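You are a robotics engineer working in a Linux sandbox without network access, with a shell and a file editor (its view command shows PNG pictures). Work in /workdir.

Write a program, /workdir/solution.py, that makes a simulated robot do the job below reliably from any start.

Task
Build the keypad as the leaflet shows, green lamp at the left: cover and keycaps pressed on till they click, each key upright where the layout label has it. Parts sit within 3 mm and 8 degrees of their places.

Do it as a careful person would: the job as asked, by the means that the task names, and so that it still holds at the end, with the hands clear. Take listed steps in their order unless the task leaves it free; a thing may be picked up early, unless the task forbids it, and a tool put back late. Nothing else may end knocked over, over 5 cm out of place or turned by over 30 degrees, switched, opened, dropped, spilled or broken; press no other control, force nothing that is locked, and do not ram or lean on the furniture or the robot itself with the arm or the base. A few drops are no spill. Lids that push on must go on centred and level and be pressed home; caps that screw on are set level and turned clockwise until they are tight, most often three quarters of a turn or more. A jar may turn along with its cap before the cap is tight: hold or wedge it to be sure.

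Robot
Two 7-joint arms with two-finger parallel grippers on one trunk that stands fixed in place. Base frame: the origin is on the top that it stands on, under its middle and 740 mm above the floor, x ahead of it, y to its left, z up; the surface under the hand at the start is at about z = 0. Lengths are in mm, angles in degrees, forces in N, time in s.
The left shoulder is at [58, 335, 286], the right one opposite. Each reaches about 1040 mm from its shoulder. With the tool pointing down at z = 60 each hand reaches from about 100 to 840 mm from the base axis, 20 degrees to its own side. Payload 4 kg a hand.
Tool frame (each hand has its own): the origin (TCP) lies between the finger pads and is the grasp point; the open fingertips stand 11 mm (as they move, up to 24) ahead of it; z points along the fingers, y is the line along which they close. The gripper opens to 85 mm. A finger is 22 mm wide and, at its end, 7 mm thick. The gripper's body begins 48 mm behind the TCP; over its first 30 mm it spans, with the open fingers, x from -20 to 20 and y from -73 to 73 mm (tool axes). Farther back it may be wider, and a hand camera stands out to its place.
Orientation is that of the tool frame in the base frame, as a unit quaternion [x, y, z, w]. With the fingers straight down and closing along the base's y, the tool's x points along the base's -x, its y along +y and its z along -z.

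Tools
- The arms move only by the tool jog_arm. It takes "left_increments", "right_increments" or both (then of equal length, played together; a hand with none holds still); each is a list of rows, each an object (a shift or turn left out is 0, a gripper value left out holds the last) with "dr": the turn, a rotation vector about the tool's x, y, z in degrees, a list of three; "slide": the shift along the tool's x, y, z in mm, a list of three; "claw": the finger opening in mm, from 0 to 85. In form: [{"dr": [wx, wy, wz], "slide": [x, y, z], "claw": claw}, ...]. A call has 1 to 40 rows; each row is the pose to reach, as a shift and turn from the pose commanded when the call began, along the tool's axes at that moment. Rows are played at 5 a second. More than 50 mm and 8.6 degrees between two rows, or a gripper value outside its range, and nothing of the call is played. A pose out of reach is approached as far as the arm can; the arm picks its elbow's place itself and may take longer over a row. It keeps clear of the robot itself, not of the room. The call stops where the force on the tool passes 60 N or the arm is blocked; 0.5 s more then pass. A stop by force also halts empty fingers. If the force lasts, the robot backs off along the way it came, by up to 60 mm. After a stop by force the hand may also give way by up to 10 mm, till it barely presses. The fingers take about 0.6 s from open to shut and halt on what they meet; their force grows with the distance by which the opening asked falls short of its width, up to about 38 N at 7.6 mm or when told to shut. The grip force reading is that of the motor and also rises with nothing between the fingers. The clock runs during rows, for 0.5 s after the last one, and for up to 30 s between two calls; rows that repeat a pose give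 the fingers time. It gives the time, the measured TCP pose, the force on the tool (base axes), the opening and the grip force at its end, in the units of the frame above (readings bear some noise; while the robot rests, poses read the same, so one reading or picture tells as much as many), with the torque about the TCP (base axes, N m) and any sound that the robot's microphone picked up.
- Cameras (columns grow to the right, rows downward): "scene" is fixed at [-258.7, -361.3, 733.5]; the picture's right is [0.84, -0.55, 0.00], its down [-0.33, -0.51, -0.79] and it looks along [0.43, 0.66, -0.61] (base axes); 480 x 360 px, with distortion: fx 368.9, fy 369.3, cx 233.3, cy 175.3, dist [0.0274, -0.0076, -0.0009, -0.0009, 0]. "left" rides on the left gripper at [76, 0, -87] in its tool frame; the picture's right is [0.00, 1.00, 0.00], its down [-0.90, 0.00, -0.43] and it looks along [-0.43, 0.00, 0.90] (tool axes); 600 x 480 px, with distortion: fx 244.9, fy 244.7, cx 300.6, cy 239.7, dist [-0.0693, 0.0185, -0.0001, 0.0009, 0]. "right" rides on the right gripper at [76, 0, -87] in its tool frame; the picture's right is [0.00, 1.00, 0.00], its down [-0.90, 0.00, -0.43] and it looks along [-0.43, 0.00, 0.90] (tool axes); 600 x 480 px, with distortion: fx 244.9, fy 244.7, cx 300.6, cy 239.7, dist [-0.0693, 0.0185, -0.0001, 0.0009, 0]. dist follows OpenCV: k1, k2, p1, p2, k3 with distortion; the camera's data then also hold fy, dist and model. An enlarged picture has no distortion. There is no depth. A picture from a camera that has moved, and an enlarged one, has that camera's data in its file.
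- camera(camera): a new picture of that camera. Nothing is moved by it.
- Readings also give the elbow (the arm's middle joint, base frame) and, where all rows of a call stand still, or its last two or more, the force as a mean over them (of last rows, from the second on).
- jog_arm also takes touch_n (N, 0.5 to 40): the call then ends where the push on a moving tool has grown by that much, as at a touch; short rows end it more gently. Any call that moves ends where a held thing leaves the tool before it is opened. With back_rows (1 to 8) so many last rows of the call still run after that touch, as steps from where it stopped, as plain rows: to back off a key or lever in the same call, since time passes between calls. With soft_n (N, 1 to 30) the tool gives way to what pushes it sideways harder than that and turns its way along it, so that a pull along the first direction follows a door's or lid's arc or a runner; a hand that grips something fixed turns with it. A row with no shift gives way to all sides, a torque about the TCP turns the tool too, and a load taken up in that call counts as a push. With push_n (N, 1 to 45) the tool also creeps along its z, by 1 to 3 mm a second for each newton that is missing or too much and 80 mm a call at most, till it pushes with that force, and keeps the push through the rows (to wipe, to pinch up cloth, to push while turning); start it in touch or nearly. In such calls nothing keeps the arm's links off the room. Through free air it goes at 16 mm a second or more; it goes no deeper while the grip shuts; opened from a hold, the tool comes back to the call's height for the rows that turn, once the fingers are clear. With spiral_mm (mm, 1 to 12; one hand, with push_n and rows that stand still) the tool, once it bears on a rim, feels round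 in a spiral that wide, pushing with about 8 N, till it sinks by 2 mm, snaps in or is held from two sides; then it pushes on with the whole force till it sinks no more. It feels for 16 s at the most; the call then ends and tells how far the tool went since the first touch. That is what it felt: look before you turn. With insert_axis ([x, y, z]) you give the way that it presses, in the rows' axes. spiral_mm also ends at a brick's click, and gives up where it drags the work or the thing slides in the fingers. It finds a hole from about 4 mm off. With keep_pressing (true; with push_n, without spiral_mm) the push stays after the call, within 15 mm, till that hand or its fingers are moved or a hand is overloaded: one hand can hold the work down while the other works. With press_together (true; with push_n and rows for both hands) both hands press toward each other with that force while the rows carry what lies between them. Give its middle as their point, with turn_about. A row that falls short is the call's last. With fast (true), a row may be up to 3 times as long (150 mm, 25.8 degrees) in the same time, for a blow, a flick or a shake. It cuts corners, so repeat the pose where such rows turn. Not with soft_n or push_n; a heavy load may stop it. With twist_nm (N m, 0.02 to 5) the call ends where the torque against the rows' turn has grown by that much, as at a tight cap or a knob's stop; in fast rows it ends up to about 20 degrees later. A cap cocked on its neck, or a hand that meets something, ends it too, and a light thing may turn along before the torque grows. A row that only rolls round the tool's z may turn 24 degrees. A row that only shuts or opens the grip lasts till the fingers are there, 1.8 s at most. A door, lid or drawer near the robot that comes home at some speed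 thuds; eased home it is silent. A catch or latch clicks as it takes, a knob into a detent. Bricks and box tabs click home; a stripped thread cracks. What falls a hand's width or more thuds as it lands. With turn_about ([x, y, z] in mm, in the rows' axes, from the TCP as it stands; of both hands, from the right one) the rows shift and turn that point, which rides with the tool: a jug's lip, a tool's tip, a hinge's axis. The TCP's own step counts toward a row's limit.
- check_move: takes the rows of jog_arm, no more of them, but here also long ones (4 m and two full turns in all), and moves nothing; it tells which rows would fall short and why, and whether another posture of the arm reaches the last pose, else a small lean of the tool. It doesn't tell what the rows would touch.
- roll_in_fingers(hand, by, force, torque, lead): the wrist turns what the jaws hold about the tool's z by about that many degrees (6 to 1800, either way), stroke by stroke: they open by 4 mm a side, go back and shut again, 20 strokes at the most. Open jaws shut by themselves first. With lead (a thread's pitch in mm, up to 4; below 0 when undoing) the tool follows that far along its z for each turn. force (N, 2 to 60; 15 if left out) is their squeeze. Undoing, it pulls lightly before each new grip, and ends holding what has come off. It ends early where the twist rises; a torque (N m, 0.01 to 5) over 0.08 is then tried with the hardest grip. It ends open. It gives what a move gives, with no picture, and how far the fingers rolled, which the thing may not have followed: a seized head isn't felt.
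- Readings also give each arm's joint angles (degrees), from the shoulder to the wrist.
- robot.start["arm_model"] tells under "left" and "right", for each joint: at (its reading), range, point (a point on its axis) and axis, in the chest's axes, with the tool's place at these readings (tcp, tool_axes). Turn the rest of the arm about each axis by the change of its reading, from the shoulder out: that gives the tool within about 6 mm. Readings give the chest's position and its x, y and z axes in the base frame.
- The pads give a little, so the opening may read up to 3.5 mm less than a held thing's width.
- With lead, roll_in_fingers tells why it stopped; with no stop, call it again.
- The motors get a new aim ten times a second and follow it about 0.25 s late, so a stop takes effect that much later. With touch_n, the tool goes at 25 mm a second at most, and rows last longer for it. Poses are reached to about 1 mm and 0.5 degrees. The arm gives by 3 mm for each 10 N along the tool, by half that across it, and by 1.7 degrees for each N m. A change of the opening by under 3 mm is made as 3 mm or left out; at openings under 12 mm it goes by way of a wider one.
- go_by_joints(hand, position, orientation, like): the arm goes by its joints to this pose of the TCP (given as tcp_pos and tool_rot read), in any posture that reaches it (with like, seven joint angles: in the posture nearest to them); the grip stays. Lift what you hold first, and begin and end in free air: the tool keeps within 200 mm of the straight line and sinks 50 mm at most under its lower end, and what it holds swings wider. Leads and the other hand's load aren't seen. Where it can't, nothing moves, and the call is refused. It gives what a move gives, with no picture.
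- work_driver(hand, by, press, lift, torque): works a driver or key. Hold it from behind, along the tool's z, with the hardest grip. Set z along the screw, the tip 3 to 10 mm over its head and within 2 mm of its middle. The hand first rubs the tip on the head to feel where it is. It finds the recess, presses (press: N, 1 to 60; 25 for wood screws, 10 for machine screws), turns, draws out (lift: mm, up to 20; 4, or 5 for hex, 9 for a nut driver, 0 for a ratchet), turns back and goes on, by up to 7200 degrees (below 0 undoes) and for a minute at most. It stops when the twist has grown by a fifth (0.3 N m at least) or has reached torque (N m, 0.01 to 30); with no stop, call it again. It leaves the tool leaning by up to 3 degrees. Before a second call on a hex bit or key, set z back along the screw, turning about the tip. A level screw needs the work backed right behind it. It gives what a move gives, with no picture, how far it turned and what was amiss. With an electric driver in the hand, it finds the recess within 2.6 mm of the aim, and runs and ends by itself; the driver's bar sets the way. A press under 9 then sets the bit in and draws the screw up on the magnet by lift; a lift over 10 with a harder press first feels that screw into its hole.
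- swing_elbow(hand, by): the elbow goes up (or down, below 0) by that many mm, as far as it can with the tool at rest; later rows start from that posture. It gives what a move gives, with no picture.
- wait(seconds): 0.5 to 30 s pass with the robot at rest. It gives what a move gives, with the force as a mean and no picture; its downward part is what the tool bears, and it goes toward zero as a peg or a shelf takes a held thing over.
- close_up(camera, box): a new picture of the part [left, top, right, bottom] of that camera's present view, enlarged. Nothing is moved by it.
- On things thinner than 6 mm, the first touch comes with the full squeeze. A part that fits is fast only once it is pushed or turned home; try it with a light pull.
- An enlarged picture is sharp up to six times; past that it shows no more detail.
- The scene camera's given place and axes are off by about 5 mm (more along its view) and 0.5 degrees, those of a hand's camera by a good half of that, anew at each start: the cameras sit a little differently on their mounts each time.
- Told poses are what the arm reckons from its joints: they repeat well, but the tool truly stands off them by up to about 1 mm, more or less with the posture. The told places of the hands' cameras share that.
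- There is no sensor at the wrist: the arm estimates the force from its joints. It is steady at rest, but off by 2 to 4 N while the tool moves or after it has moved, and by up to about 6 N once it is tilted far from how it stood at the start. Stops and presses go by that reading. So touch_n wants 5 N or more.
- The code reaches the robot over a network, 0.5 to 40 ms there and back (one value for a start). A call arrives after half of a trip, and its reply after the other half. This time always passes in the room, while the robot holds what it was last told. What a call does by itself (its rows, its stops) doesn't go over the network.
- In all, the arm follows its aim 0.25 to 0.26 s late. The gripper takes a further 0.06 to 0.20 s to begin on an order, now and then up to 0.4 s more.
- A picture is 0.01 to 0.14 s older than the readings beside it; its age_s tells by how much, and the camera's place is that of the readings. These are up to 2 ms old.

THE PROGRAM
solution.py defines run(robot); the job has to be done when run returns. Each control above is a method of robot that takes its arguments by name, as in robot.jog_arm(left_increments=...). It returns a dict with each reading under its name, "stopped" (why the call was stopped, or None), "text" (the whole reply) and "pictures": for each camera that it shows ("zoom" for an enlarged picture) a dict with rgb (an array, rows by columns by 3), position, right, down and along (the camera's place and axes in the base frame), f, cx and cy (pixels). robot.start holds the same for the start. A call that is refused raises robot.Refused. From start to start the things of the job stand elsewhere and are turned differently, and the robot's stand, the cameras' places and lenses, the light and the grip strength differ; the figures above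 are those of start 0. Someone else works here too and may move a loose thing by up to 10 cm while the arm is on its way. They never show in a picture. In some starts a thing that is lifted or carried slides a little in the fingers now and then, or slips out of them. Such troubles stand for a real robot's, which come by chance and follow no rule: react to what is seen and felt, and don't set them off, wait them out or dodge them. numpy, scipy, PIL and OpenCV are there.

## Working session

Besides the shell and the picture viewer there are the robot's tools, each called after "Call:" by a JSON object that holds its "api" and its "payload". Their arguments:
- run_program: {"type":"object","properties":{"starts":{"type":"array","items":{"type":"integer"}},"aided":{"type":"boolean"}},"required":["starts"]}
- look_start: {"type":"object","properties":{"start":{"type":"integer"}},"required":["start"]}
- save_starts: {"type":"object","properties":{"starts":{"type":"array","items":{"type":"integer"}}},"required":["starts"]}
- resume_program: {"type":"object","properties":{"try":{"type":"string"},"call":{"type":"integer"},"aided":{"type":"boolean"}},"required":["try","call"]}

Start 0 reads:
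time: 0.0
left_tcp_pos: [423.6, 621.7, 308.1]
left_tool_rot: [0.0, 1.0, 0.0, 0.0]
left_force: [0.0, 0.0, 0.0]
left_moment: [0.0, 0.0, 0.0]
left_width: 85.1
left_grasp_force: 0.1
left_joint angles: [-23.4, 22.5, 23.6, 79.4, -9.0, 80.0, -133.0]
left_elbow: [207.2, 400.1, 674.0]
right_tcp_pos: [376.4, 5.5, 316.7]
right_tool_rot: [0.001, 1.0, 0.0, 0.001]
right_force: [0.0, 0.0, 0.0]
right_moment: [0.0, 0.0, 0.0]
right_width: 85.1
right_grasp_force: 0.0
right_joint angles: [46.7, 21.0, 0.2, 78.5, -0.1, 80.4, 133.5]
right_elbow: [167.1, -224.1, 679.0]
chest position: [0.1, -0.0, 285.7]
chest axes: [[1.0, -0.0002, 0.0], [0.0002, 1.0, 0.0], [0.0, 0.0, 1.0]]
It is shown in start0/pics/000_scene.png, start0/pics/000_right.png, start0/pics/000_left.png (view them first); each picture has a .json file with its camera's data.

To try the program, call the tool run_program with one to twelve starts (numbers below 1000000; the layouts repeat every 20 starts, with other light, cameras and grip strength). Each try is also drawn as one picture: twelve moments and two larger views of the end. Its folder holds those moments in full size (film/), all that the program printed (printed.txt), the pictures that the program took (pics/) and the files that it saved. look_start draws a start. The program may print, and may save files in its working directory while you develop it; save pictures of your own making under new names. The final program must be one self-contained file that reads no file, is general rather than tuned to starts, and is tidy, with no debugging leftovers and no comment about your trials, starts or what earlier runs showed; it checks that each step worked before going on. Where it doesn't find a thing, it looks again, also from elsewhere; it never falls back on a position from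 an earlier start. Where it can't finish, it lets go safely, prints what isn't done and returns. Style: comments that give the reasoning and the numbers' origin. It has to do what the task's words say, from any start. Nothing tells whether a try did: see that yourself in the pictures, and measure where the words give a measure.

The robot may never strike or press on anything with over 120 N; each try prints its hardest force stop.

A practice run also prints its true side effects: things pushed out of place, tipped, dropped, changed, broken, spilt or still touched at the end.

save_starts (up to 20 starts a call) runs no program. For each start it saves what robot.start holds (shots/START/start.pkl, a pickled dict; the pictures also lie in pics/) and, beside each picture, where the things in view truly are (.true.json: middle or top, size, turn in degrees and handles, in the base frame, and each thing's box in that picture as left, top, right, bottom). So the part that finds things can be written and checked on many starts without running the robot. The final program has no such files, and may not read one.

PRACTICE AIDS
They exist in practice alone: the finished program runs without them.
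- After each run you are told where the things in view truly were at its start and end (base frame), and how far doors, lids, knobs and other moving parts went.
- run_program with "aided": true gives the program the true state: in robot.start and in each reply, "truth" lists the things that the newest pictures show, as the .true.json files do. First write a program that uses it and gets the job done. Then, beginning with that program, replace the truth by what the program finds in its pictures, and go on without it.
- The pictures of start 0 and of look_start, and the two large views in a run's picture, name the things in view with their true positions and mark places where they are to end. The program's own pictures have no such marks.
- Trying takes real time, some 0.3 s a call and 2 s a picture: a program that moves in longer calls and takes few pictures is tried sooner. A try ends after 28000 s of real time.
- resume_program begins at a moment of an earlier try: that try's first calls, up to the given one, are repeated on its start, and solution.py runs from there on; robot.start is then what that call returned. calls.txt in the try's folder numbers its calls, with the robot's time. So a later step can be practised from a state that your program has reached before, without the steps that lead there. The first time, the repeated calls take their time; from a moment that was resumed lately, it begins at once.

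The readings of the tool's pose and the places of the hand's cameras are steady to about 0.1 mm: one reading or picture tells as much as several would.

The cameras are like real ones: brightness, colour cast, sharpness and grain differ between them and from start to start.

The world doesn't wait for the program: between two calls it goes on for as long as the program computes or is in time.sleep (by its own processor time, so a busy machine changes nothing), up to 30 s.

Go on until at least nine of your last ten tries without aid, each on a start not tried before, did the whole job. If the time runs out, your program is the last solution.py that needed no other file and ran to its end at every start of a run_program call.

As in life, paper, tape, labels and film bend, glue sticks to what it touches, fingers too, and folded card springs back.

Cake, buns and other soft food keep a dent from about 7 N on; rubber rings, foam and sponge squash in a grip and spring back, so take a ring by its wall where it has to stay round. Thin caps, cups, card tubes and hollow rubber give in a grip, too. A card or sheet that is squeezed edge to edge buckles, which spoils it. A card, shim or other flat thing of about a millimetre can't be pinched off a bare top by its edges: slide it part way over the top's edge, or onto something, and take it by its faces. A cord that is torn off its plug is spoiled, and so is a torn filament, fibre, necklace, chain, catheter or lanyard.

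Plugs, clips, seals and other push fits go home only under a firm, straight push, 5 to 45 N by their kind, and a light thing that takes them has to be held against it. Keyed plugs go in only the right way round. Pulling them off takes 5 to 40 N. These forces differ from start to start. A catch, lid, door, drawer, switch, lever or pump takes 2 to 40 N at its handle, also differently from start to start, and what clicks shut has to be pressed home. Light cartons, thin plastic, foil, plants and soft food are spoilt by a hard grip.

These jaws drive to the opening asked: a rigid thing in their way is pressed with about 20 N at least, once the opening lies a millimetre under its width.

```bash
cd /workdir; ls -laR . | head -50; cat start0/pics/*.json; nproc; free -g; python3 -c "import cv2, scipy, numpy, sys; print(cv2.__version__, scipy.__version__, numpy.__version__, sys.version)"
```

```text
.:
total 16
drwxr-xr-x  4 agent agent 4096 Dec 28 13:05 .
drwxr-xr-x 22 root  root  4096 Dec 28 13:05 ..
drwxr-xr-x  2 agent agent 4096 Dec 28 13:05 pics
drwxr-xr-x  3 agent agent 4096 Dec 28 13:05 start0

./pics:
total 8
drwxr-xr-x 2 agent agent 4096 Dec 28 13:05 .
drwxr-xr-x 4 agent agent 4096 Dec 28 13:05 ..

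./start0:
total 12
drwxr-xr-x 3 agent agent 4096 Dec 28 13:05 .
drwxr-xr-x 4 agent agent 4096 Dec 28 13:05 ..
drwxr-xr-x 2 agent agent 4096 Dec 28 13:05 pics

./start0/pics:
total 1040
drwxr-xr-x 2 agent agent   4096 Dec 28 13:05 .
drwxr-xr-x 3 agent agent   4096 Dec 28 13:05 ..
-rw-r--r-- 1 agent agent    271 Jan  1  1970 000_left.json
-rw-r--r-- 1 agent agent 322458 Jan  1  1970 000_left.png
-rw-r--r-- 1 agent agent    269 Jan  1  1970 000_right.json
-rw-r--r-- 1 agent agent 424078 Jan  1  1970 000_right.png
-rw-r--r-- 1 agent agent    276 Jan  1  1970 000_scene.json
-rw-r--r-- 1 agent agent 294370 Jan  1  1970 000_scene.png
{"position": [347.1, 621.8, 394.5], "right": [0.0009, 1.0, 0.0008], "down": [0.9024, -0.0012, 0.4308], "along": [0.4308, 0.0003, -0.9024], "f": 244.9, "cx": 300.6, "cy": 239.7, "fy": 244.7, "dist": [-0.0693, 0.0185, -0.0001, 0.0009, 0], "model": "radial", "age_s": 0.024}{"position": [300.6, 5.6, 402.4], "right": [0.0015, 1.0, 0.0019], "down": [0.9019, -0.0022, 0.4317], "along": [0.4317, 0.0011, -0.9019], "f": 244.9, "cx": 300.6, "cy": 239.7, "fy": 244.7, "dist": [-0.0693, 0.0185, -0.0001, 0.0009, 0], "model": "radial", "age_s": 0.025}{"position": [-258.7, -361.3, 733.5], "right": [0.8366, -0.5478, 0.0], "down": [-0.3329, -0.5085, -0.7941], "along": [0.435, 0.6644, -0.6078], "f": 368.9, "cx": 233.3, "cy": 175.3, "fy": 369.3, "dist": [0.0274, -0.0076, -0.0009, -0.0009, 0], "model": "radial", "age_s": 0.038}2
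               total        used        free      shared  buff/cache   available
Mem:               3           0           3           0           0           3
Swap:              0           0           0
4.12.0 1.16.1 2.3.5 3.13.15 (main, Aug  5 2026, 12:25:43) [GCC 15.3.0]
```

View /workdir/start0/pics/000_scene.png

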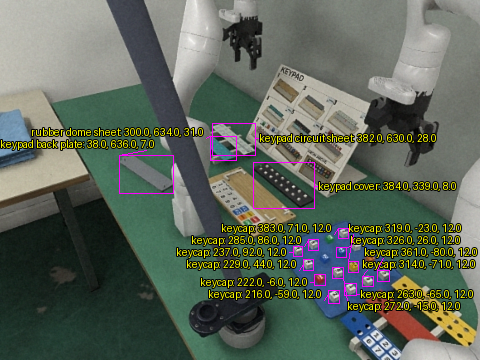

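View /workdir/start0/pics/000_right.png

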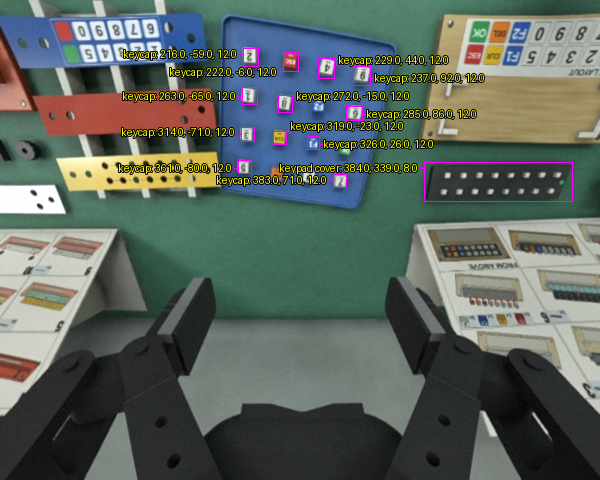

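View /workdir/start0/pics/000_left.png

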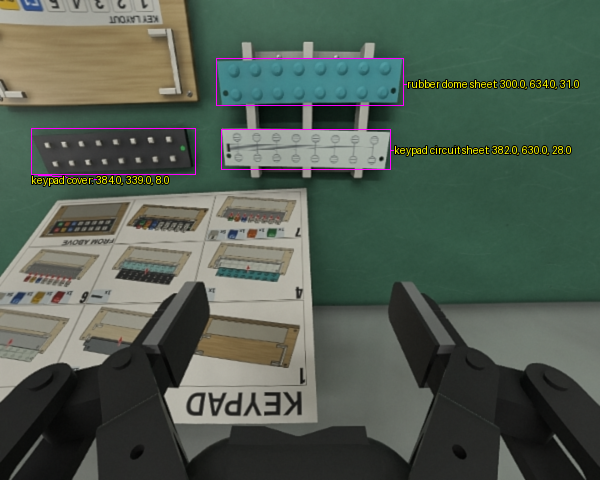

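Call:
{"api": "save_starts", "payload": {"starts": [0,1,2,3,4,5,6,7,8,9,10,11,12,13,14,15,16,17,18,19]}}

```text
shots/0: start.pkl, pics/000_scene.true.json, pics/000_right.true.json, pics/000_left.true.json
shots/1: start.pkl, pics/000_scene.true.json, pics/000_right.true.json, pics/000_left.true.json
shots/2: start.pkl, pics/000_scene.true.json, pics/000_right.true.json, pics/000_left.true.json
shots/3: start.pkl, pics/000_scene.true.json, pics/000_right.true.json, pics/000_left.true.json
shots/4: start.pkl, pics/000_scene.true.json, pics/000_right.true.json, pics/000_left.true.json
shots/5: start.pkl, pics/000_scene.true.json, pics/000_right.true.json, pics/000_left.true.json
shots/6: start.pkl, pics/000_scene.true.json, pics/000_right.true.json, pics/000_left.true.json
shots/7: start.pkl, pics/000_scene.true.json, pics/000_right.true.json, pics/000_left.true.json
shots/8: start.pkl, pics/000_scene.true.json, pics/000_right.true.json, pics/000_left.true.json
shots/9: start.pkl, pics/000_scene.true.json, pics/000_right.true.json, pics/000_left.true.json
shots/10: start.pkl, pics/000_scene.true.json, pics/000_right.true.json, pics/000_left.true.json
shots/11: start.pkl, pics/000_scene.true.json, pics/000_right.true.json, pics/000_left.true.json
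shots/12: start.pkl, pics/000_scene.true.json, pics/000_right.true.json, pics/000_left.true.json
shots/13: start.pkl, pics/000_scene.true.json, pics/000_right.true.json, pics/000_left.true.json
shots/14: start.pkl, pics/000_scene.true.json, pics/000_right.true.json, pics/000_left.true.json
shots/15: start.pkl, pics/000_scene.true.json, pics/000_right.true.json, pics/000_left.true.json
shots/16: start.pkl, pics/000_scene.true.json, pics/000_right.true.json, pics/000_left.true.json
shots/17: start.pkl, pics/000_scene.true.json, pics/000_right.true.json, pics/000_left.true.json
shots/18: start.pkl, pics/000_scene.true.json, pics/000_right.true.json, pics/000_left.true.json
shots/19: start.pkl, pics/000_scene.true.json, pics/000_right.true.json, pics/000_left.true.json
```

```bash
cd /workdir; ls shots/0 shots/0/pics; cat shots/0/pics/000_scene.true.json; echo; python3 -c "
import pickle
s=pickle.load(open('shots/0/start.pkl','rb'))
for k,v in s.items():
    if k=='pictures':
        for c,p in v.items(): print(c,{a:(b if a!='rgb' else b.shape) for a,b in p.items()})
    else: print(k,':',v)
"
mkdir -p tmp
python3 -c "
from PIL import Image
for j in range(0,20,6):
    W=Image.new('RGB',(1440*1,720))
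    for i in range(6):
        if j+i<20: W.paste(Image.open(f'shots/{j+i}/pics/000_scene.png'),((i%3)*480,(i//3)*360))
    W.save(f'tmp/sc{j}.png')
"
```

```text
shots/0:
pics
start.pkl

shots/0/pics:
000_left.json
000_left.png
000_left.true.json
000_right.json
000_right.png
000_right.true.json
000_scene.json
000_scene.png
000_scene.true.json
{"time_s": 0.0, "things": [{"name": "keypad back plate", "centre": [38.0, 636.0, 7.0], "size": [248.0, 56.0, 15.0], "yaw": 105.0, "tilt": 0, "foot_top_z": [0.0, 15.0], "box": [119, 155, 173, 193]}, {"name": "keypad circuit sheet", "centre": [382.0, 630.0, 28.0], "size": [229.0, 49.0, 1.0], "yaw": -91.0, "tilt": 0, "foot_top_z": [28.0, 29.0], "box": [212, 123, 255, 155]}, {"name": "rubber dome sheet", "centre": [300.0, 634.0, 31.0], "size": [229.0, 49.0, 6.0], "yaw": -89.0, "tilt": 0, "foot_top_z": [28.0, 34.0], "box": [210, 136, 236, 160]}, {"name": "keypad cover", "centre": [384.0, 339.0, 8.0], "size": [236.0, 56.0, 16.0], "yaw": -89.0, "tilt": 0, "foot_top_z": [0.0, 16.0], "box": [253, 162, 314, 208]}, {"name": "keycap", "centre": [263.0, -65.0, 12.0], "size": [18.0, 18.0, 15.0], "yaw": -99.0, "tilt": 0, "foot_top_z": [4.0, 19.0], "box": [344, 283, 356, 295]}, {"name": "keycap", "centre": [216.0, -59.0, 12.0], "size": [18.0, 18.0, 15.0], "yaw": -93.0, "tilt": 0, "foot_top_z": [4.0, 19.0], "box": [328, 290, 339, 303]}, {"name": "keycap", "centre": [314.0, -71.0, 12.0], "size": [18.0, 18.0, 15.0], "yaw": -96.0, "tilt": 0, "foot_top_z": [4.0, 19.0], "box": [362, 276, 373, 286]}, {"name": "keycap", "centre": [229.0, 44.0, 12.0], "size": [18.0, 18.0, 15.0], "yaw": -101.0, "tilt": 0, "foot_top_z": [4.0, 19.0], "box": [303, 259, 313, 270]}, {"name": "keycap", "centre": [361.0, -80.0, 12.0], "size": [18.0, 18.0, 15.0], "yaw": -96.0, "tilt":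 0, "foot_top_z": [4.0, 19.0], "box": [377, 270, 389, 281]}, {"name": "keycap", "centre": [326.0, 26.0, 12.0], "size": [18.0, 18.0, 15.0], "yaw": -93.0, "tilt": 0, "foot_top_z": [4.0, 19.0], "box": [336, 247, 346, 257]}, {"name": "keycap", "centre": [319.0, -23.0, 12.0], "size": [18.0, 18.0, 15.0], "yaw": -95.0, "tilt": 0, "foot_top_z": [4.0, 19.0], "box": [348, 261, 358, 272]}, {"name": "keycap", "centre": [222.0, -6.0, 12.0], "size": [18.0, 18.0, 15.0], "yaw": -99.0, "tilt": 0, "foot_top_z": [4.0, 19.0], "box": [314, 274, 325, 285]}, {"name": "keycap", "centre": [285.0, 86.0, 12.0], "size": [18.0, 18.0, 15.0], "yaw": -94.0, "tilt": 0, "foot_top_z": [4.0, 19.0], "box": [308, 239, 318, 250]}, {"name": "keycap", "centre": [383.0, 71.0, 12.0], "size": [18.0, 18.0, 15.0], "yaw": -95.0, "tilt": 0, "foot_top_z": [4.0, 19.0], "box": [338, 228, 348, 238]}, {"name": "keycap", "centre": [272.0, -15.0, 12.0], "size": [18.0, 18.0, 15.0], "yaw": -102.0, "tilt": 0, "foot_top_z": [4.0, 19.0], "box": [332, 267, 343, 278]}, {"name": "keycap", "centre": [237.0, 92.0, 12.0], "size": [18.0, 18.0, 15.0], "yaw": -98.0, "tilt": 0, "foot_top_z": [4.0, 19.0], "box": [293, 246, 302, 256]}]}
stopped : None
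text : time: 0.0
left_tcp_pos: [423.6, 621.7, 308.1]
left_tool_rot: [0.0, 1.0, 0.0, 0.0]
left_force: [0.0, 0.0, 0.0]
left_moment: [0.0, 0.0, 0.0]
left_width: 85.1
left_grasp_force: 0.1
left_joint angles: [-23.4, 22.5, 23.6, 79.4, -9.0, 80.0, -133.0]
left_elbow: [207.2, 400.1, 674.0]
right_tcp_pos: [376.4, 5.5, 316.7]
right_tool_rot: [0.001, 1.0, 0.0, 0.001]
right_force: [0.0, 0.0, 0.0]
right_moment: [0.0, 0.0, 0.0]
right_width: 85.1
right_grasp_force: 0.0
right_joint angles: [46.7, 21.0, 0.2, 78.5, -0.1, 80.4, 133.5]
right_elbow: [167.1, -224.1, 679.0]
chest position: [0.1, -0.0, 285.7]
chest axes: [[1.0, -0.0002, 0.0], [0.0002, 1.0, 0.0], [0.0, 0.0, 1.0]]
time : 0.0
left_tcp_pos : [423.6, 621.7, 308.1]
left_tool_rot : [0.0, 1.0, 0.0, 0.0]
left_force : [0.0, 0.0, 0.0]
left_moment : [0.0, 0.0, 0.0]
left_width : 85.1
left_grasp_force : 0.1
left_joint angles : [-23.4, 22.5, 23.6, 79.4, -9.0, 80.0, -133.0]
left_elbow : [207.2, 400.1, 674.0]
right_tcp_pos : [376.4, 5.5, 316.7]
right_tool_rot : [0.001, 1.0, 0.0, 0.001]
right_force : [0.0, 0.0, 0.0]
right_moment : [0.0, 0.0, 0.0]
right_width : 85.1
right_grasp_force : 0.0
right_joint angles : [46.7, 21.0, 0.2, 78.5, -0.1, 80.4, 133.5]
right_elbow : [167.1, -224.1, 679.0]
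chest position : [0.1, -0.0, 285.7]
chest axes : [[1.0, -0.0002, 0.0], [0.0002, 1.0, 0.0], [0.0, 0.0, 1.0]]
scene {'position': array([-258.7, -361.3,  733.5]), 'right': array([ 0.8366, -0.5478,  0.    ]), 'down': array([-0.3329, -0.5085, -0.7941]), 'along': array([ 0.435 ,  0.6644, -0.6078]), 'f': 368.9, 'cx': 233.3, 'cy': 175.3, 'fy': 369.3, 'dist': array([ 0.0274, -0.0076, -0.0009, -0.0009,  0.    ]), 'model': 'radial', 'age_s': 0.038, 'rgb': (360, 480, 3)}
right {'position': array([300.6,   5.6, 402.4]), 'right': array([0.0015, 1.    , 0.0019]), 'down': array([ 0.9019, -0.0022,  0.4317]), 'along': array([ 0.4317,  0.0011, -0.9019]), 'f': 244.9, 'cx': 300.6, 'cy': 239.7, 'fy': 244.7, 'dist': array([-0.0693,  0.0185, -0.0001,  0.0009,  0.    ]), 'model': 'radial', 'age_s': 0.025, 'rgb': (480, 600, 3)}
left {'position': array([347.1, 621.8, 394.5]), 'right': array([9.e-04, 1.e+00, 8.e-04]), 'down': array([ 0.9024, -0.0012,  0.4308]), 'along': array([ 4.308e-01,  3.000e-04, -9.024e-01]), 'f': 244.9, 'cx': 300.6, 'cy': 239.7, 'fy': 244.7, 'dist': array([-0.0693,  0.0185, -0.0001,  0.0009,  0.    ]), 'model': 'radial', 'age_s': 0.024, 'rgb': (480, 600, 3)}
arm_model : {'left': {'at': [-23.42, 22.46, 23.59, 79.43, -8.96, 79.96, -132.99], 'range': [[-175.0, 175.0], [-126.0, 126.0], [-175.0, 175.0], [2.0, 145.0], [-175.0, 175.0], [-117.0, 117.0], [-175.0, 175.0]], 'point': [[60.0, 330.0, -128.3], [57.9, 334.9, 0.0], [129.1, 372.7, 194.5], [207.3, 400.3, 387.9], [351.9, 545.9, 350.5], [423.2, 622.0, 332.0], [423.3, 621.8, 164.6]], 'axis': [[0.0, 0.0, -1.0], [-0.3975, 0.9176, 0.0], [0.3506, 0.1519, 0.9241], [-0.7036, 0.6939, 0.1529], [0.6719, 0.7198, -0.1746], [-0.7311, 0.6823, -0.0005], [0.0001, -0.0006, -1.0]], 'slides': [False, False, False, False, False, False, False], 'tcp':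 [423.3, 621.7, 22.5], 'tool_axes': [[-1.0, 0.0006, -0.0001], [0.0006, 1.0, -0.0006], [0.0001, -0.0006, -1.0]]}, 'right': {'at': [46.72, 21.04, 0.24, 78.53, -0.06, 80.37, 133.48], 'range': [[-175.0, 175.0], [-126.0, 126.0], [-175.0, 175.0], [2.0, 145.0], [-175.0, 175.0], [-117.0, 117.0], [-175.0, 175.0]], 'point': [[60.0, -330.0, -128.3], [63.9, -333.7, 0.0], [120.3, -283.1, 196.4], [167.5, -223.7, 392.7], [304.4, -70.3, 358.1], [376.2, 5.6, 340.5], [376.2, 5.8, 173.0]], 'axis': [[0.0, 0.0, 1.0], [-0.728, 0.6856, 0.0], [-0.2461, -0.2613, -0.9334], [-0.7253, 0.6884, -0.0015], [-0.679, -0.715, 0.1662], [-0.7252, 0.6885, -0.0005], [-0.001, -0.0004, 1.0]], 'slides': [False, False, False, False, False, False, False], 'tcp': [376.4, 5.8, 31.0], 'tool_axes': [[-1.0, 0.0007, -0.001], [0.0007, 1.0, 0.0004], [0.001, 0.0004, -1.0]]}}
```

View /workdir/tmp/sc0.png

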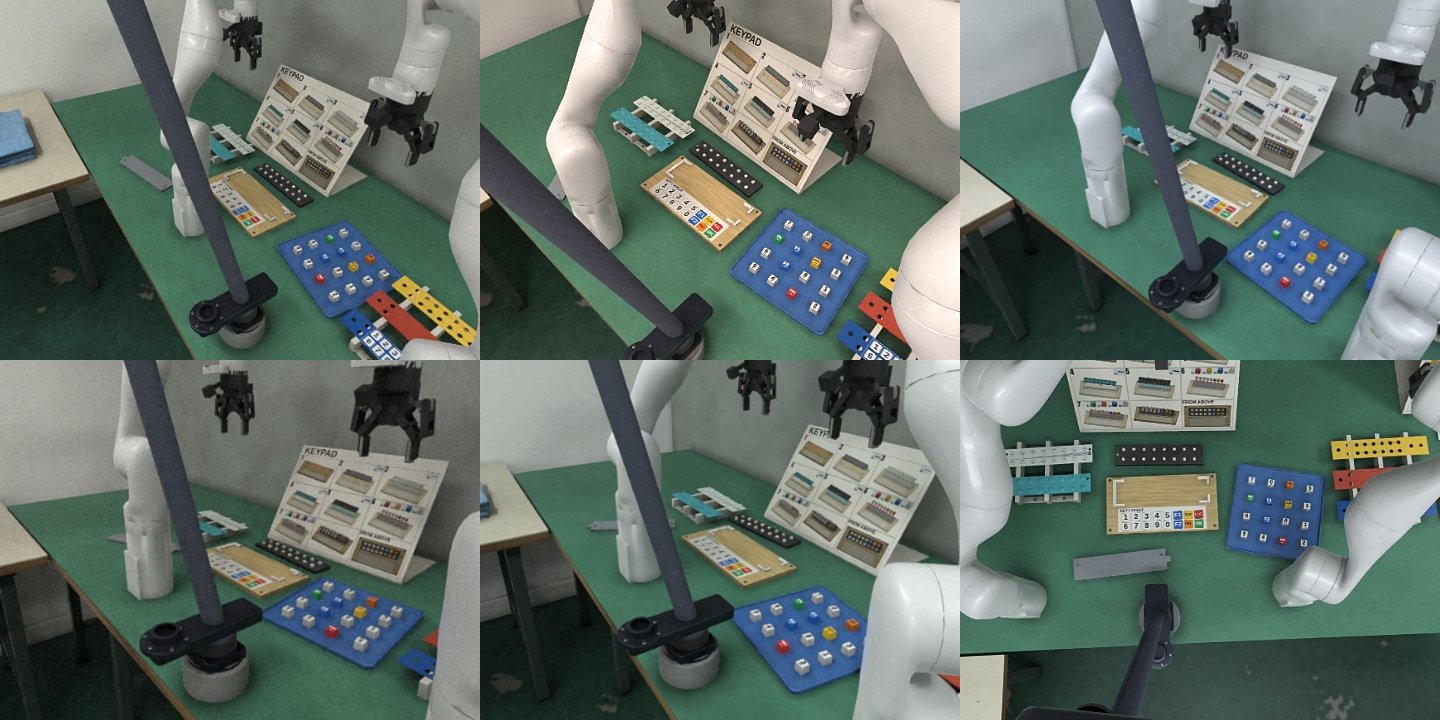

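View /workdir/tmp/sc6.png

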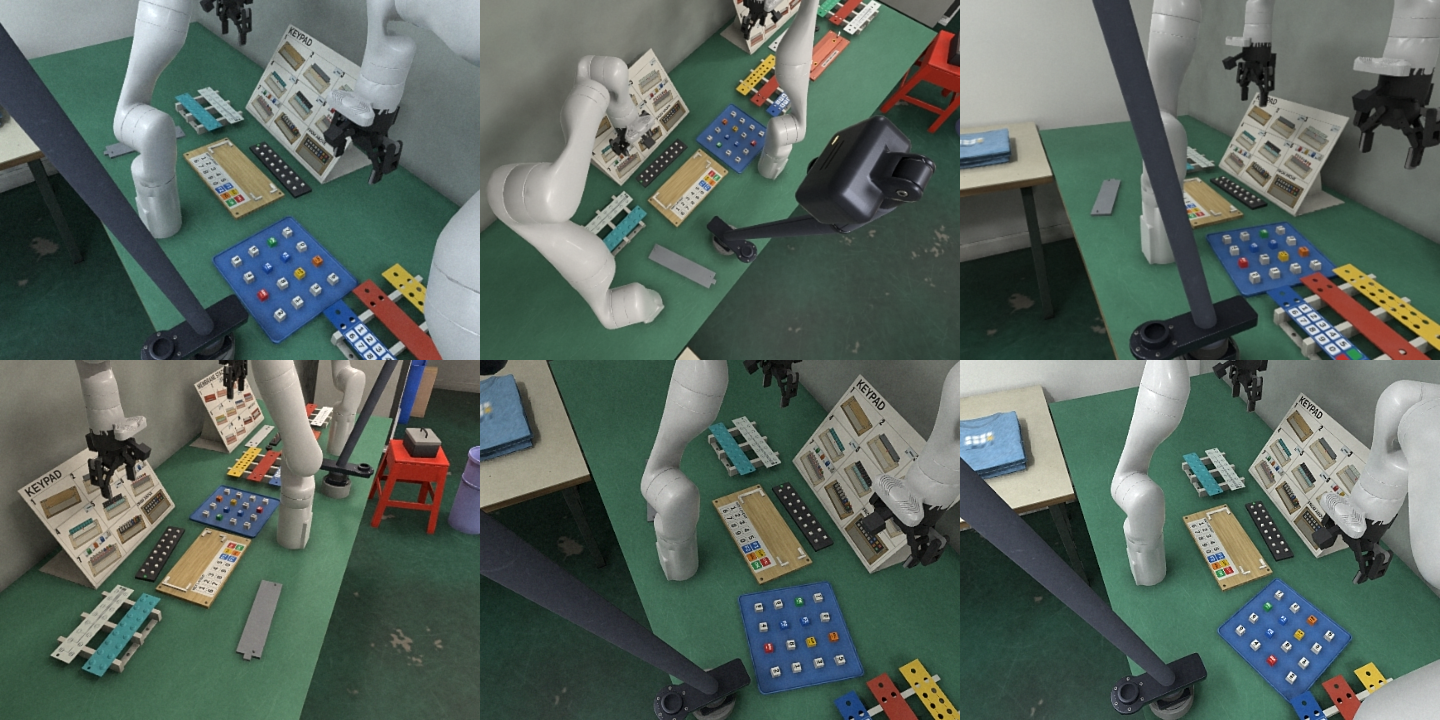

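View /workdir/tmp/sc12.png

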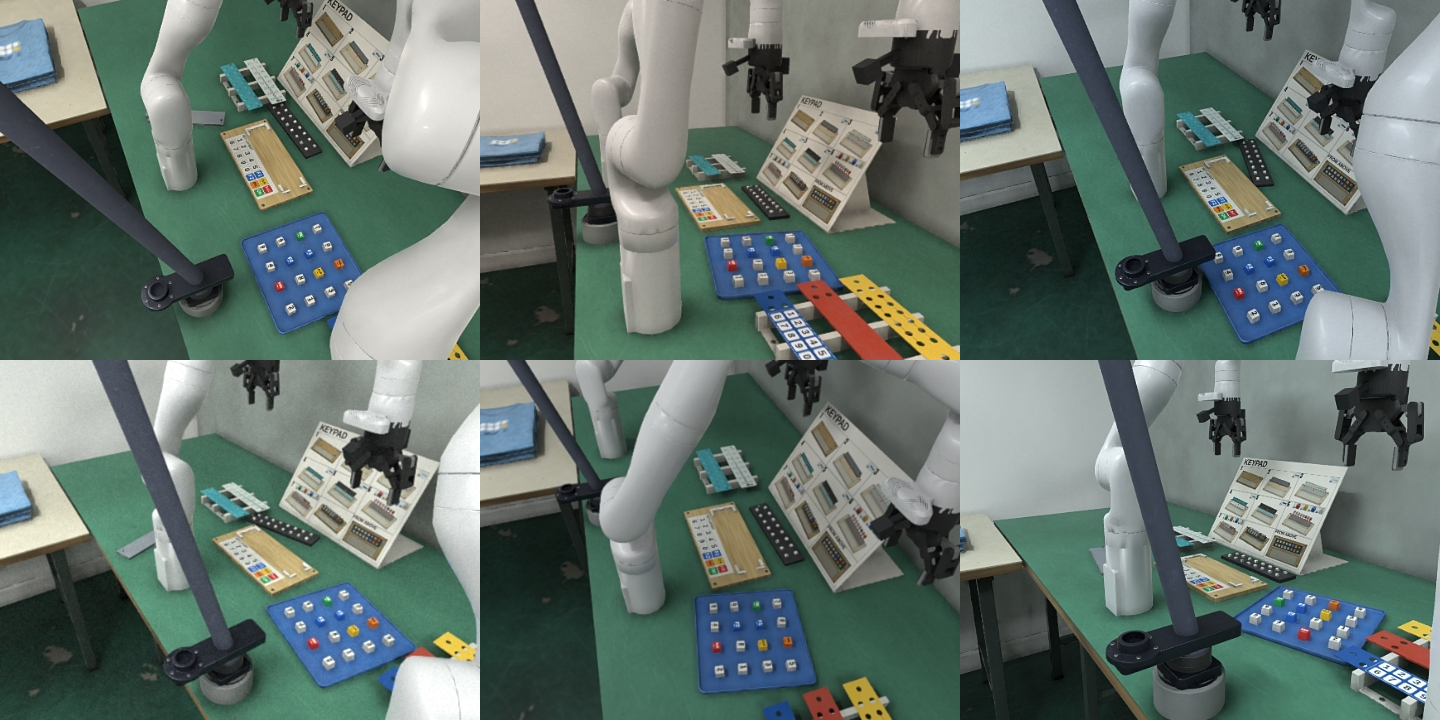

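```bash
cd /workdir; python3 -c "
import pickle,json,glob,numpy as np
for i in range(20):
    s=pickle.load(open(f'shots/{i}/start.pkl','rb'))
    T={}
    for c in ['scene','left','right']:
        for t in json.load(open(f'shots/{i}/pics/000_{c}.true.json'))['things']:
            T[(t['name'],tuple(t['centre']))]=t
    print(i,'L',s['left_tcp_pos'],'R',s['right_tcp_pos'],'chest',s['chest position'],s['chest axes'][0], 'shoulders',s['arm_model']['left']['point'][0],s['arm_model']['right']['point'][0])
    keys=[t for k,t in T.items() if k[0]=='keycap']
    print('    ',' | '.join(f\"{k[0].replace('keypad ','')} {t['centre']} {t['yaw']}\" for k,t in T.items() if k[0]!='keycap'))
    if keys: print('     keys',len(keys),np.mean([t['centre'] for t in keys],0).round(),[t['yaw'] for t in keys])
"
python3 -c "
from PIL import Image
for j in range(0,20,5):
    W=Image.new('RGB',(2000,640))
    for i in range(5):
        for r,c in enumerate(['left','right']):
            W.paste(Image.open(f'shots/{j+i}/pics/000_{c}.png').resize((400,320)),(i*400,r*320))
    W.save(f'tmp/h{j}.png')
"
```

```text
0 L [423.6, 621.7, 308.1] R [376.4, 5.5, 316.7] chest [0.1, -0.0, 285.7] [1.0, -0.0002, 0.0] shoulders [60.0, 330.0, -128.3] [60.0, -330.0, -128.3]
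     back plate [38.0, 636.0, 7.0] 105.0 | circuit sheet [382.0, 630.0, 28.0] -91.0 | rubber dome sheet [300.0, 634.0, 31.0] -89.0 | cover [384.0, 339.0, 8.0] -89.0
     keys 12 [286.   0.  12.] [-99.0, -93.0, -96.0, -101.0, -96.0, -93.0, -95.0, -99.0, -94.0, -95.0, -102.0, -98.0]
1 L [522.3, 451.1, 287.4] R [375.1, -19.5, 311.0] chest [-0.0, 0.0, 285.7] [1.0, -0.0002, 0.0] shoulders [60.0, 330.0, -128.3] [60.0, -330.0, -128.3]
     back plate [131.0, 572.0, 7.0] -147.0 | circuit sheet [432.0, 530.0, 28.0] -91.0 | rubber dome sheet [350.0, 534.0, 31.0] -89.0 | cover [422.0, 268.0, 8.0] -93.0
     keys 12 [306. -71.  12.] [-85.0, -80.0, -82.0, -88.0, -82.0, -79.0, -81.0, -85.0, -80.0, -82.0, -88.0, -84.0]
2 L [545.6, 370.3, 290.2] R [433.3, -154.5, 294.8] chest [0.2, -0.0, 285.6] [1.0, -0.0002, 0.0] shoulders [60.0, 330.0, -128.3] [60.0, -330.0, -128.3]
     circuit sheet [432.0, 480.0, 28.0] -91.0 | rubber dome sheet [350.0, 484.0, 31.0] -89.0 | cover [431.0, 154.0, 8.0] -97.0
     keys 13 [ 214. -119.   12.] [-97.0, -91.0, -94.0, -99.0, -94.0, -91.0, -93.0, -97.0, -92.0, -93.0, -100.0, -96.0, -103.0]
3 L [405.8, 477.6, 318.2] R [376.0, -7.6, 311.9] chest [-0.1, 0.1, 285.7] [1.0, -0.0002, 0.0] shoulders [60.0, 330.0, -128.3] [60.0, -330.0, -128.3]
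     back plate [173.0, 596.0, 7.0] -65.0 | circuit sheet [437.0, 583.0, 28.0] -94.0 | rubber dome sheet [350.0, 584.0, 31.0] -89.0 | cover [438.0, 273.0, 8.0] -93.0
     keys 12 [288. -14.  12.] [-83.0, -77.0, -80.0, -85.0, -79.0, -76.0, -79.0, -83.0, -78.0, -79.0, -86.0, -82.0]
4 L [508.4, 509.9, 312.0] R [374.3, 39.3, 335.4] chest [-0.2, 0.0, 285.9] [1.0, -0.0002, 0.0] shoulders [60.0, 330.0, -128.3] [60.0, -330.0, -128.3]
     back plate [138.0, 585.0, 7.0] 153.0 | circuit sheet [442.0, 585.0, 28.0] -93.0 | rubber dome sheet [350.0, 584.0, 31.0] -89.0 | cover [439.0, 361.0, 8.0] -83.0
     keys 12 [222. -48.  12.] [-98.0, -93.0, -95.0, -101.0, -95.0, -92.0, -95.0, -98.0, -93.0, -95.0, -101.0, -97.0]
5 L [541.7, -43.5, 282.3] R [435.2, -613.9, 272.1] chest [0.0, -0.1, 285.9] [1.0, 0.0, 0.0] shoulders [60.0, 330.0, -128.3] [60.0, -330.0, -128.3]
     back plate [139.0, 93.0, 7.0] -86.0 | circuit sheet [430.0, 280.0, 28.0] -89.0 | rubber dome sheet [350.0, 285.0, 31.0] -89.0 | cover [429.0, -9.0, 8.0] -92.0
     keys 12 [ 244. -316.   12.] [-102.0, -97.0, -99.0, -105.0, -99.0, -96.0, -99.0, -102.0, -97.0, -99.0, -105.0, -101.0]
6 L [450.2, 627.6, 278.4] R [371.6, 60.7, 252.6] chest [-0.0, -0.1, 285.7] [1.0, -0.0002, 0.0] shoulders [60.0, 330.0, -128.3] [60.0, -330.0, -128.3]
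     back plate [148.0, 652.0, 7.0] 175.0 | circuit sheet [432.0, 680.0, 28.0] -91.0 | rubber dome sheet [350.0, 684.0, 31.0] -89.0 | cover [425.0, 340.0, 8.0] -93.0
     keys 12 [213.  52.  12.] [-89.0, -83.0, -86.0, -91.0, -86.0, -83.0, -85.0, -89.0, -84.0, -85.0, -92.0, -88.0]
7 L [376.2, -3.3, 273.7] R [413.4, -634.3, 239.8] chest [-0.1, -0.2, 285.7] [1.0, -0.0002, 0.0] shoulders [60.0, 330.0, -128.3] [60.0, -330.0, -128.3]
     back plate [56.0, 166.0, 7.0] -164.0 | circuit sheet [382.0, 230.0, 28.0] -91.0 | rubber dome sheet [300.0, 234.0, 31.0] -89.0 | cover [391.0, -66.0, 8.0] -90.0
     keys 12 [ 234. -352.   12.] [-90.0, -84.0, -87.0, -92.0, -87.0, -84.0, -86.0, -90.0, -85.0, -86.0, -93.0, -89.0]
8 L [392.1, 489.2, 304.4] R [374.2, 44.0, 292.2] chest [-0.1, 0.1, 285.8] [1.0, -0.0002, 0.0] shoulders [60.0, 330.0, -128.3] [60.0, -330.0, -128.3]
     back plate [11.0, 683.0, 7.0] 68.0 | circuit sheet [382.0, 830.0, 28.0] -91.0 | rubber dome sheet [300.0, 834.0, 31.0] -89.0 | cover [386.0, 538.0, 8.0] -86.0
     keys 12 [261. 209.  12.] [-99.0, -93.0, -96.0, -101.0, -96.0, -93.0, -95.0, -99.0, -94.0, -95.0, -102.0, -98.0]
9 L [415.8, 627.2, 267.4] R [374.6, 31.3, 314.7] chest [-0.1, -0.1, 285.7] [1.0, -0.0002, 0.0] shoulders [60.0, 330.0, -128.3] [60.0, -330.0, -128.3]
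     back plate [39.0, 657.0, 7.0] 96.0 | circuit sheet [379.0, 835.0, 28.0] -90.0 | rubber dome sheet [300.0, 834.0, 31.0] -89.0 | cover [387.0, 543.0, 8.0] -81.0
     keys 12 [263. 246.  12.] [-93.0, -88.0, -90.0, -96.0, -90.0, -87.0, -89.0, -93.0, -88.0, -90.0, -96.0, -92.0]
10 L [438.1, 570.0, 242.2] R [373.3, 46.5, 309.1] chest [0.2, 0.1, 285.8] [1.0, -0.0002, 0.0] shoulders [60.0, 330.0, -128.3] [60.0, -330.0, -128.3]
     back plate [92.0, 601.0, 7.0] 72.0 | circuit sheet [432.0, 631.0, 28.0] -89.0 | rubber dome sheet [350.0, 634.0, 31.0] -89.0 | cover [426.0, 338.0, 8.0] -90.0
     keys 12 [224.  41.  12.] [-105.0, -99.0, -102.0, -107.0, -102.0, -99.0, -101.0, -105.0, -100.0, -101.0, -108.0, -104.0]
11 L [454.5, 591.7, 293.0] R [375.7, 22.4, 269.9] chest [-0.1, -0.1, 285.8] [1.0, -0.0002, 0.0] shoulders [60.0, 330.0, -128.3] [60.0, -330.0, -128.3]
     circuit sheet [432.0, 630.0, 28.0] -91.0 | rubber dome sheet [350.0, 634.0, 31.0] -89.0 | cover [442.0, 340.0, 8.0] -96.0
     keys 13 [298.  19.  12.] [-71.0, -66.0, -68.0, -74.0, -68.0, -65.0, -67.0, -71.0, -66.0, -68.0, -74.0, -70.0, -77.0]
12 L [472.4, 518.5, 249.4] R [374.9, 32.7, 300.4] chest [0.2, -0.0, 285.8] [1.0, -0.0002, 0.0] shoulders [60.0, 330.0, -128.3] [60.0, -330.0, -128.3]
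     back plate [144.0, 544.0, 7.0] 153.0 | circuit sheet [432.0, 580.0, 28.0] -91.0 | rubber dome sheet [350.0, 584.0, 31.0] -89.0 | cover [432.0, 371.0, 8.0] -87.0
     keys 12 [232. -43.  12.] [-93.0, -87.0, -89.0, -95.0, -89.0, -86.0, -89.0, -93.0, -87.0, -89.0, -95.0, -92.0]
13 L [374.0, -38.4, 276.1] R [419.7, -445.2, 296.4] chest [-0.2, 0.1, 285.6] [1.0, -0.0002, 0.0] shoulders [60.0, 330.0, -128.3] [60.0, -330.0, -128.3]
     circuit sheet [432.0, 380.0, 28.0] -91.0 | rubber dome sheet [350.0, 384.0, 31.0] -89.0 | cover [435.0, 73.0, 8.0] -93.0
     keys 13 [ 302. -234.   12.] [-101.0, -95.0, -97.0, -103.0, -97.0, -94.0, -97.0, -101.0, -96.0, -97.0, -104.0, -100.0, -107.0]
14 L [439.5, 446.8, 339.7] R [375.4, 25.4, 246.4] chest [0.0, 0.1, 286.0] [1.0, -0.0002, 0.0] shoulders [60.0, 330.0, -128.3] [60.0, -330.0, -128.3]
     back plate [116.0, 573.0, 7.0] -133.0 | circuit sheet [382.0, 530.0, 28.0] -91.0 | rubber dome sheet [300.0, 534.0, 31.0] -89.0 | cover [386.0, 321.0, 8.0] -109.0
     keys 12 [168. -54.  12.] [-93.0, -88.0, -90.0, -96.0, -90.0, -87.0, -89.0, -93.0, -88.0, -90.0, -96.0, -92.0]
15 L [460.5, 543.5, 341.3] R [374.5, 35.0, 286.7] chest [0.0, -0.0, 285.8] [1.0, -0.0002, 0.0] shoulders [60.0, 330.0, -128.3] [60.0, -330.0, -128.3]
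     back plate [89.0, 547.0, 7.0] 20.0 | circuit sheet [432.0, 580.0, 28.0] -91.0 | rubber dome sheet [350.0, 584.0, 31.0] -89.0 | cover [432.0, 374.0, 8.0] -72.0
     keys 12 [258. -23.  12.] [-101.0, -95.0, -97.0, -103.0, -97.0, -94.0, -97.0, -101.0, -96.0, -97.0, -104.0, -100.0]
16 L [539.5, -63.8, 290.9] R [506.6, -577.6, 256.2] chest [-0.1, 0.1, 285.8] [1.0, 0.0, 0.0] shoulders [60.0, 330.0, -128.3] [60.0, -330.0, -128.3]
     circuit sheet [432.0, 80.0, 28.0] -91.0 | rubber dome sheet [350.0, 85.0, 31.0] -89.0 | cover [439.0, -219.0, 8.0] -87.0
     keys 13 [ 253. -507.   12.] [-103.0, -97.0, -100.0, -105.0, -100.0, -97.0, -99.0, -103.0, -98.0, -99.0, -106.0, -102.0, -109.0]
17 L [475.3, 549.8, 295.2] R [376.4, 8.1, 310.0] chest [-0.1, -0.1, 285.8] [1.0, -0.0002, 0.0] shoulders [60.0, 330.0, -128.3] [60.0, -330.0, -128.3]
     back plate [123.0, 646.0, 7.0] -101.0 | circuit sheet [432.0, 680.0, 28.0] -91.0 | rubber dome sheet [350.0, 684.0, 31.0] -89.0 | cover [441.0, 368.0, 8.0] -89.0
     keys 12 [312.  63.  12.] [-71.0, -65.0, -67.0, -73.0, -67.0, -64.0, -67.0, -71.0, -65.0, -67.0, -73.0, -70.0]
18 L [408.4, 631.6, 281.2] R [374.0, 43.2, 289.3] chest [-0.1, 0.1, 285.8] [1.0, -0.0002, 0.0] shoulders [60.0, 330.0, -128.3] [60.0, -330.0, -128.3]
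     back plate [70.0, 626.0, 7.0] -116.0 | circuit sheet [432.0, 680.0, 28.0] -91.0 | rubber dome sheet [350.0, 684.0, 31.0] -89.0 | cover [431.0, 390.0, 8.0] -88.0
     keys 12 [233.  79.  12.] [-111.0, -105.0, -107.0, -113.0, -107.0, -104.0, -107.0, -110.0, -105.0, -107.0, -113.0, -109.0]
19 L [377.0, 263.8, 344.8] R [446.8, -108.5, 319.2] chest [0.1, -0.1, 285.9] [1.0, -0.0002, 0.0] shoulders [60.0, 330.0, -128.3] [60.0, -330.0, -128.3]
     back plate [236.0, 504.0, 7.0] -55.0 | circuit sheet [432.0, 530.0, 28.0] -91.0 | rubber dome sheet [350.0, 534.0, 31.0] -89.0 | cover [442.0, 264.0, 8.0] 96.0
     keys 12 [260. -91.  12.] [-93.0, -88.0, -90.0, -96.0, -90.0, -87.0, -90.0, -93.0, -88.0, -90.0, -96.0, -92.0]
```

View /workdir/tmp/h5.png

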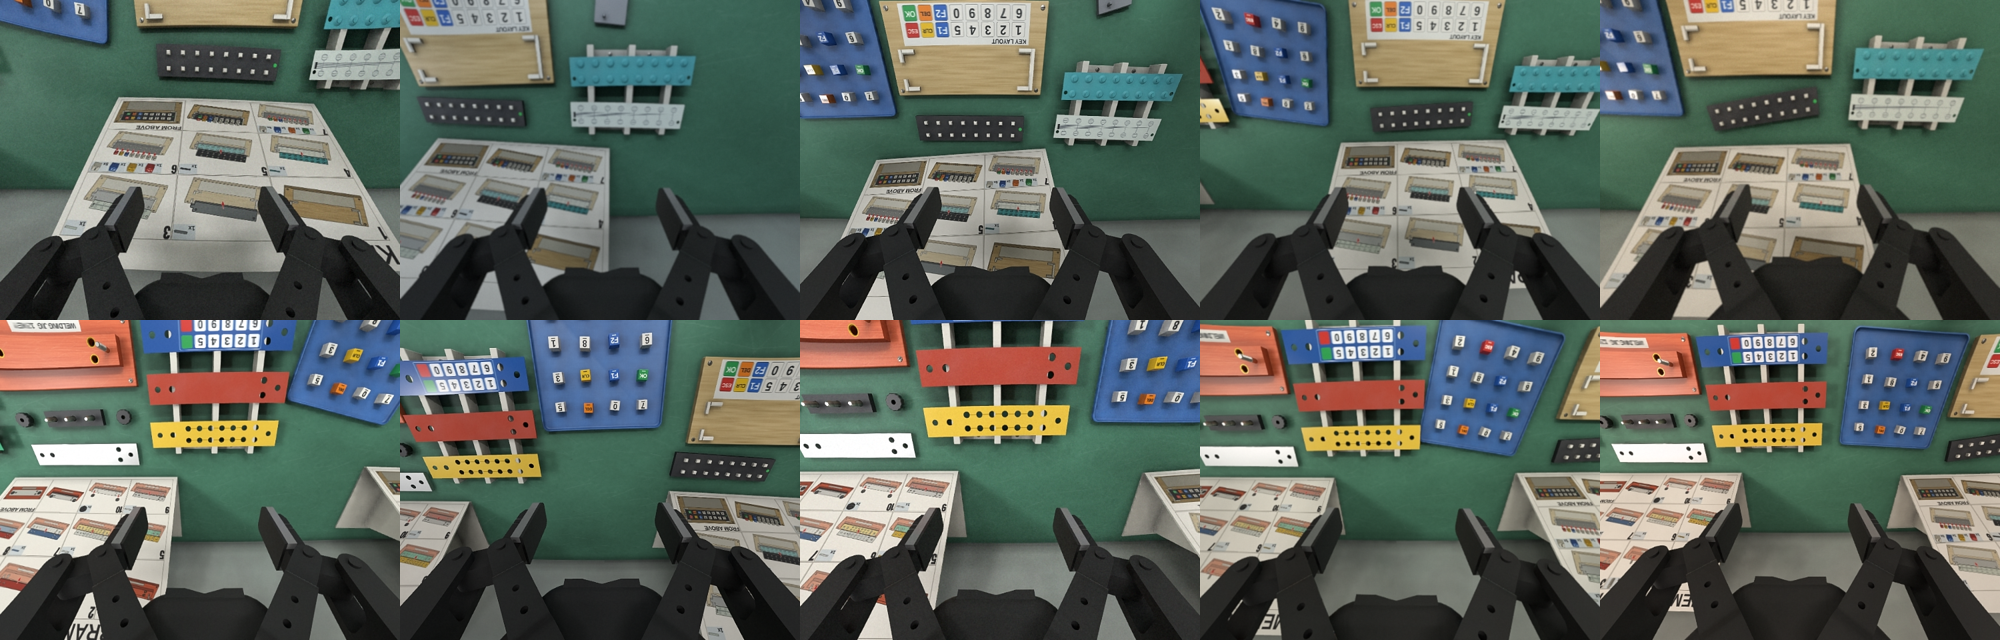

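```bash
cd /workdir; mkdir -p dev; cat > dev/base.py <<'EOF'
import numpy as np, cv2, pickle
from scipy.spatial.transform import Rotation as Rot

DOWN = np.array([[-1.,0,0],[0,1,0],[0,0,-1]])
def Rz(a): return Rot.from_euler('z',a,degrees=True).as_matrix()
def Ry(a): return Rot.from_euler('y',a,degrees=True).as_matrix()
def Rx(a): return Rot.from_euler('x',a,degrees=True).as_matrix()
def down(yaw=0,pitch=0): return Rz(yaw)@DOWN@Ry(pitch)

class Bot:
    def __init__(s,robot):
        s.r=robot; s.last=robot.start; s.n=0
    def pose(s,h):
        return np.array(s.last[h+'_tcp_pos'],float),Rot.from_quat(s.last[h+'_tool_rot']).as_matrix()
    def rows(s,h,p,R,claw=None,step=45,astep=8):
        p0,R0=s.pose(h)
        d=R0.T@(np.array(p,float)-p0); w=Rot.from_matrix(R0.T@R).as_rotvec(degrees=True)
        n=int(max(1,np.ceil(np.linalg.norm(d)/step),np.ceil(np.linalg.norm(w)/astep)))
        rows=[{'slide':(d*(i+1)/n).tolist(),'dr':(w*(i+1)/n).tolist()} for i in range(n)]
        if claw is not None:
            for r in rows: r['claw']=claw
        return rows
    def go(s,h,p,R,claw=None,step=45,hold=0,**kw):
        rows=s.rows(h,p,R,claw,step)
        rows+=rows[-1:]*hold
        s.last=s.r.jog_arm(**{h+'_increments':rows},**kw)
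        q,Q=s.pose(h)
        print(h,'go',np.round(p,1),'->',q,'aerr %.2f'%np.linalg.norm(Rot.from_matrix(Q.T@R).as_rotvec(degrees=True)),'F',s.last[h+'_force'],'w',s.last[h+'_width'],'stop',s.last['stopped'],'t',s.last['time'],'q',s.last[h+'_joint angles'])
        return s.last
    def snap(s,h,name,box=None):
        r=s.r.camera(camera=h) if box is None else s.r.close_up(camera=h,box=box)
        pic=r['pictures'][h if box is None else 'zoom']
        cv2.imwrite(name+'.png',pic['rgb'][:,:,::-1])
        pickle.dump((pic,r.get('truth'),{k:v for k,v in s.last.items() if k!='pictures'}),open(name+'.pkl','wb'))
        return r
EOF
cat dev/base.py > solution.py; cat >> solution.py <<'EOF'
def run(robot):
    b=Bot(robot)
    print(robot.start.get('truth'))
    r=b.go('left',[400,400,330],down(0))
    print(r['text']); print(r.keys(), r['pictures'].keys())
    r=b.go('left',[330,380,300],down(0,20))
    r=b.snap('left','a0')
    print(r['text']); print(r.keys(), r['pictures'].keys())
    r=b.snap('left','a1',[150,60,450,300])
    print(r['text']); print(r.keys(), {k:(v if k!='rgb' else v.shape) for k,v in r['pictures']['zoom'].items()})
    r=b.go('left',[330,380,300],down(0,-20))
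    b.snap('left','a2')
    b.snap('left','a3',[150,60,450,300])
EOF
```

```text
(no output)
```

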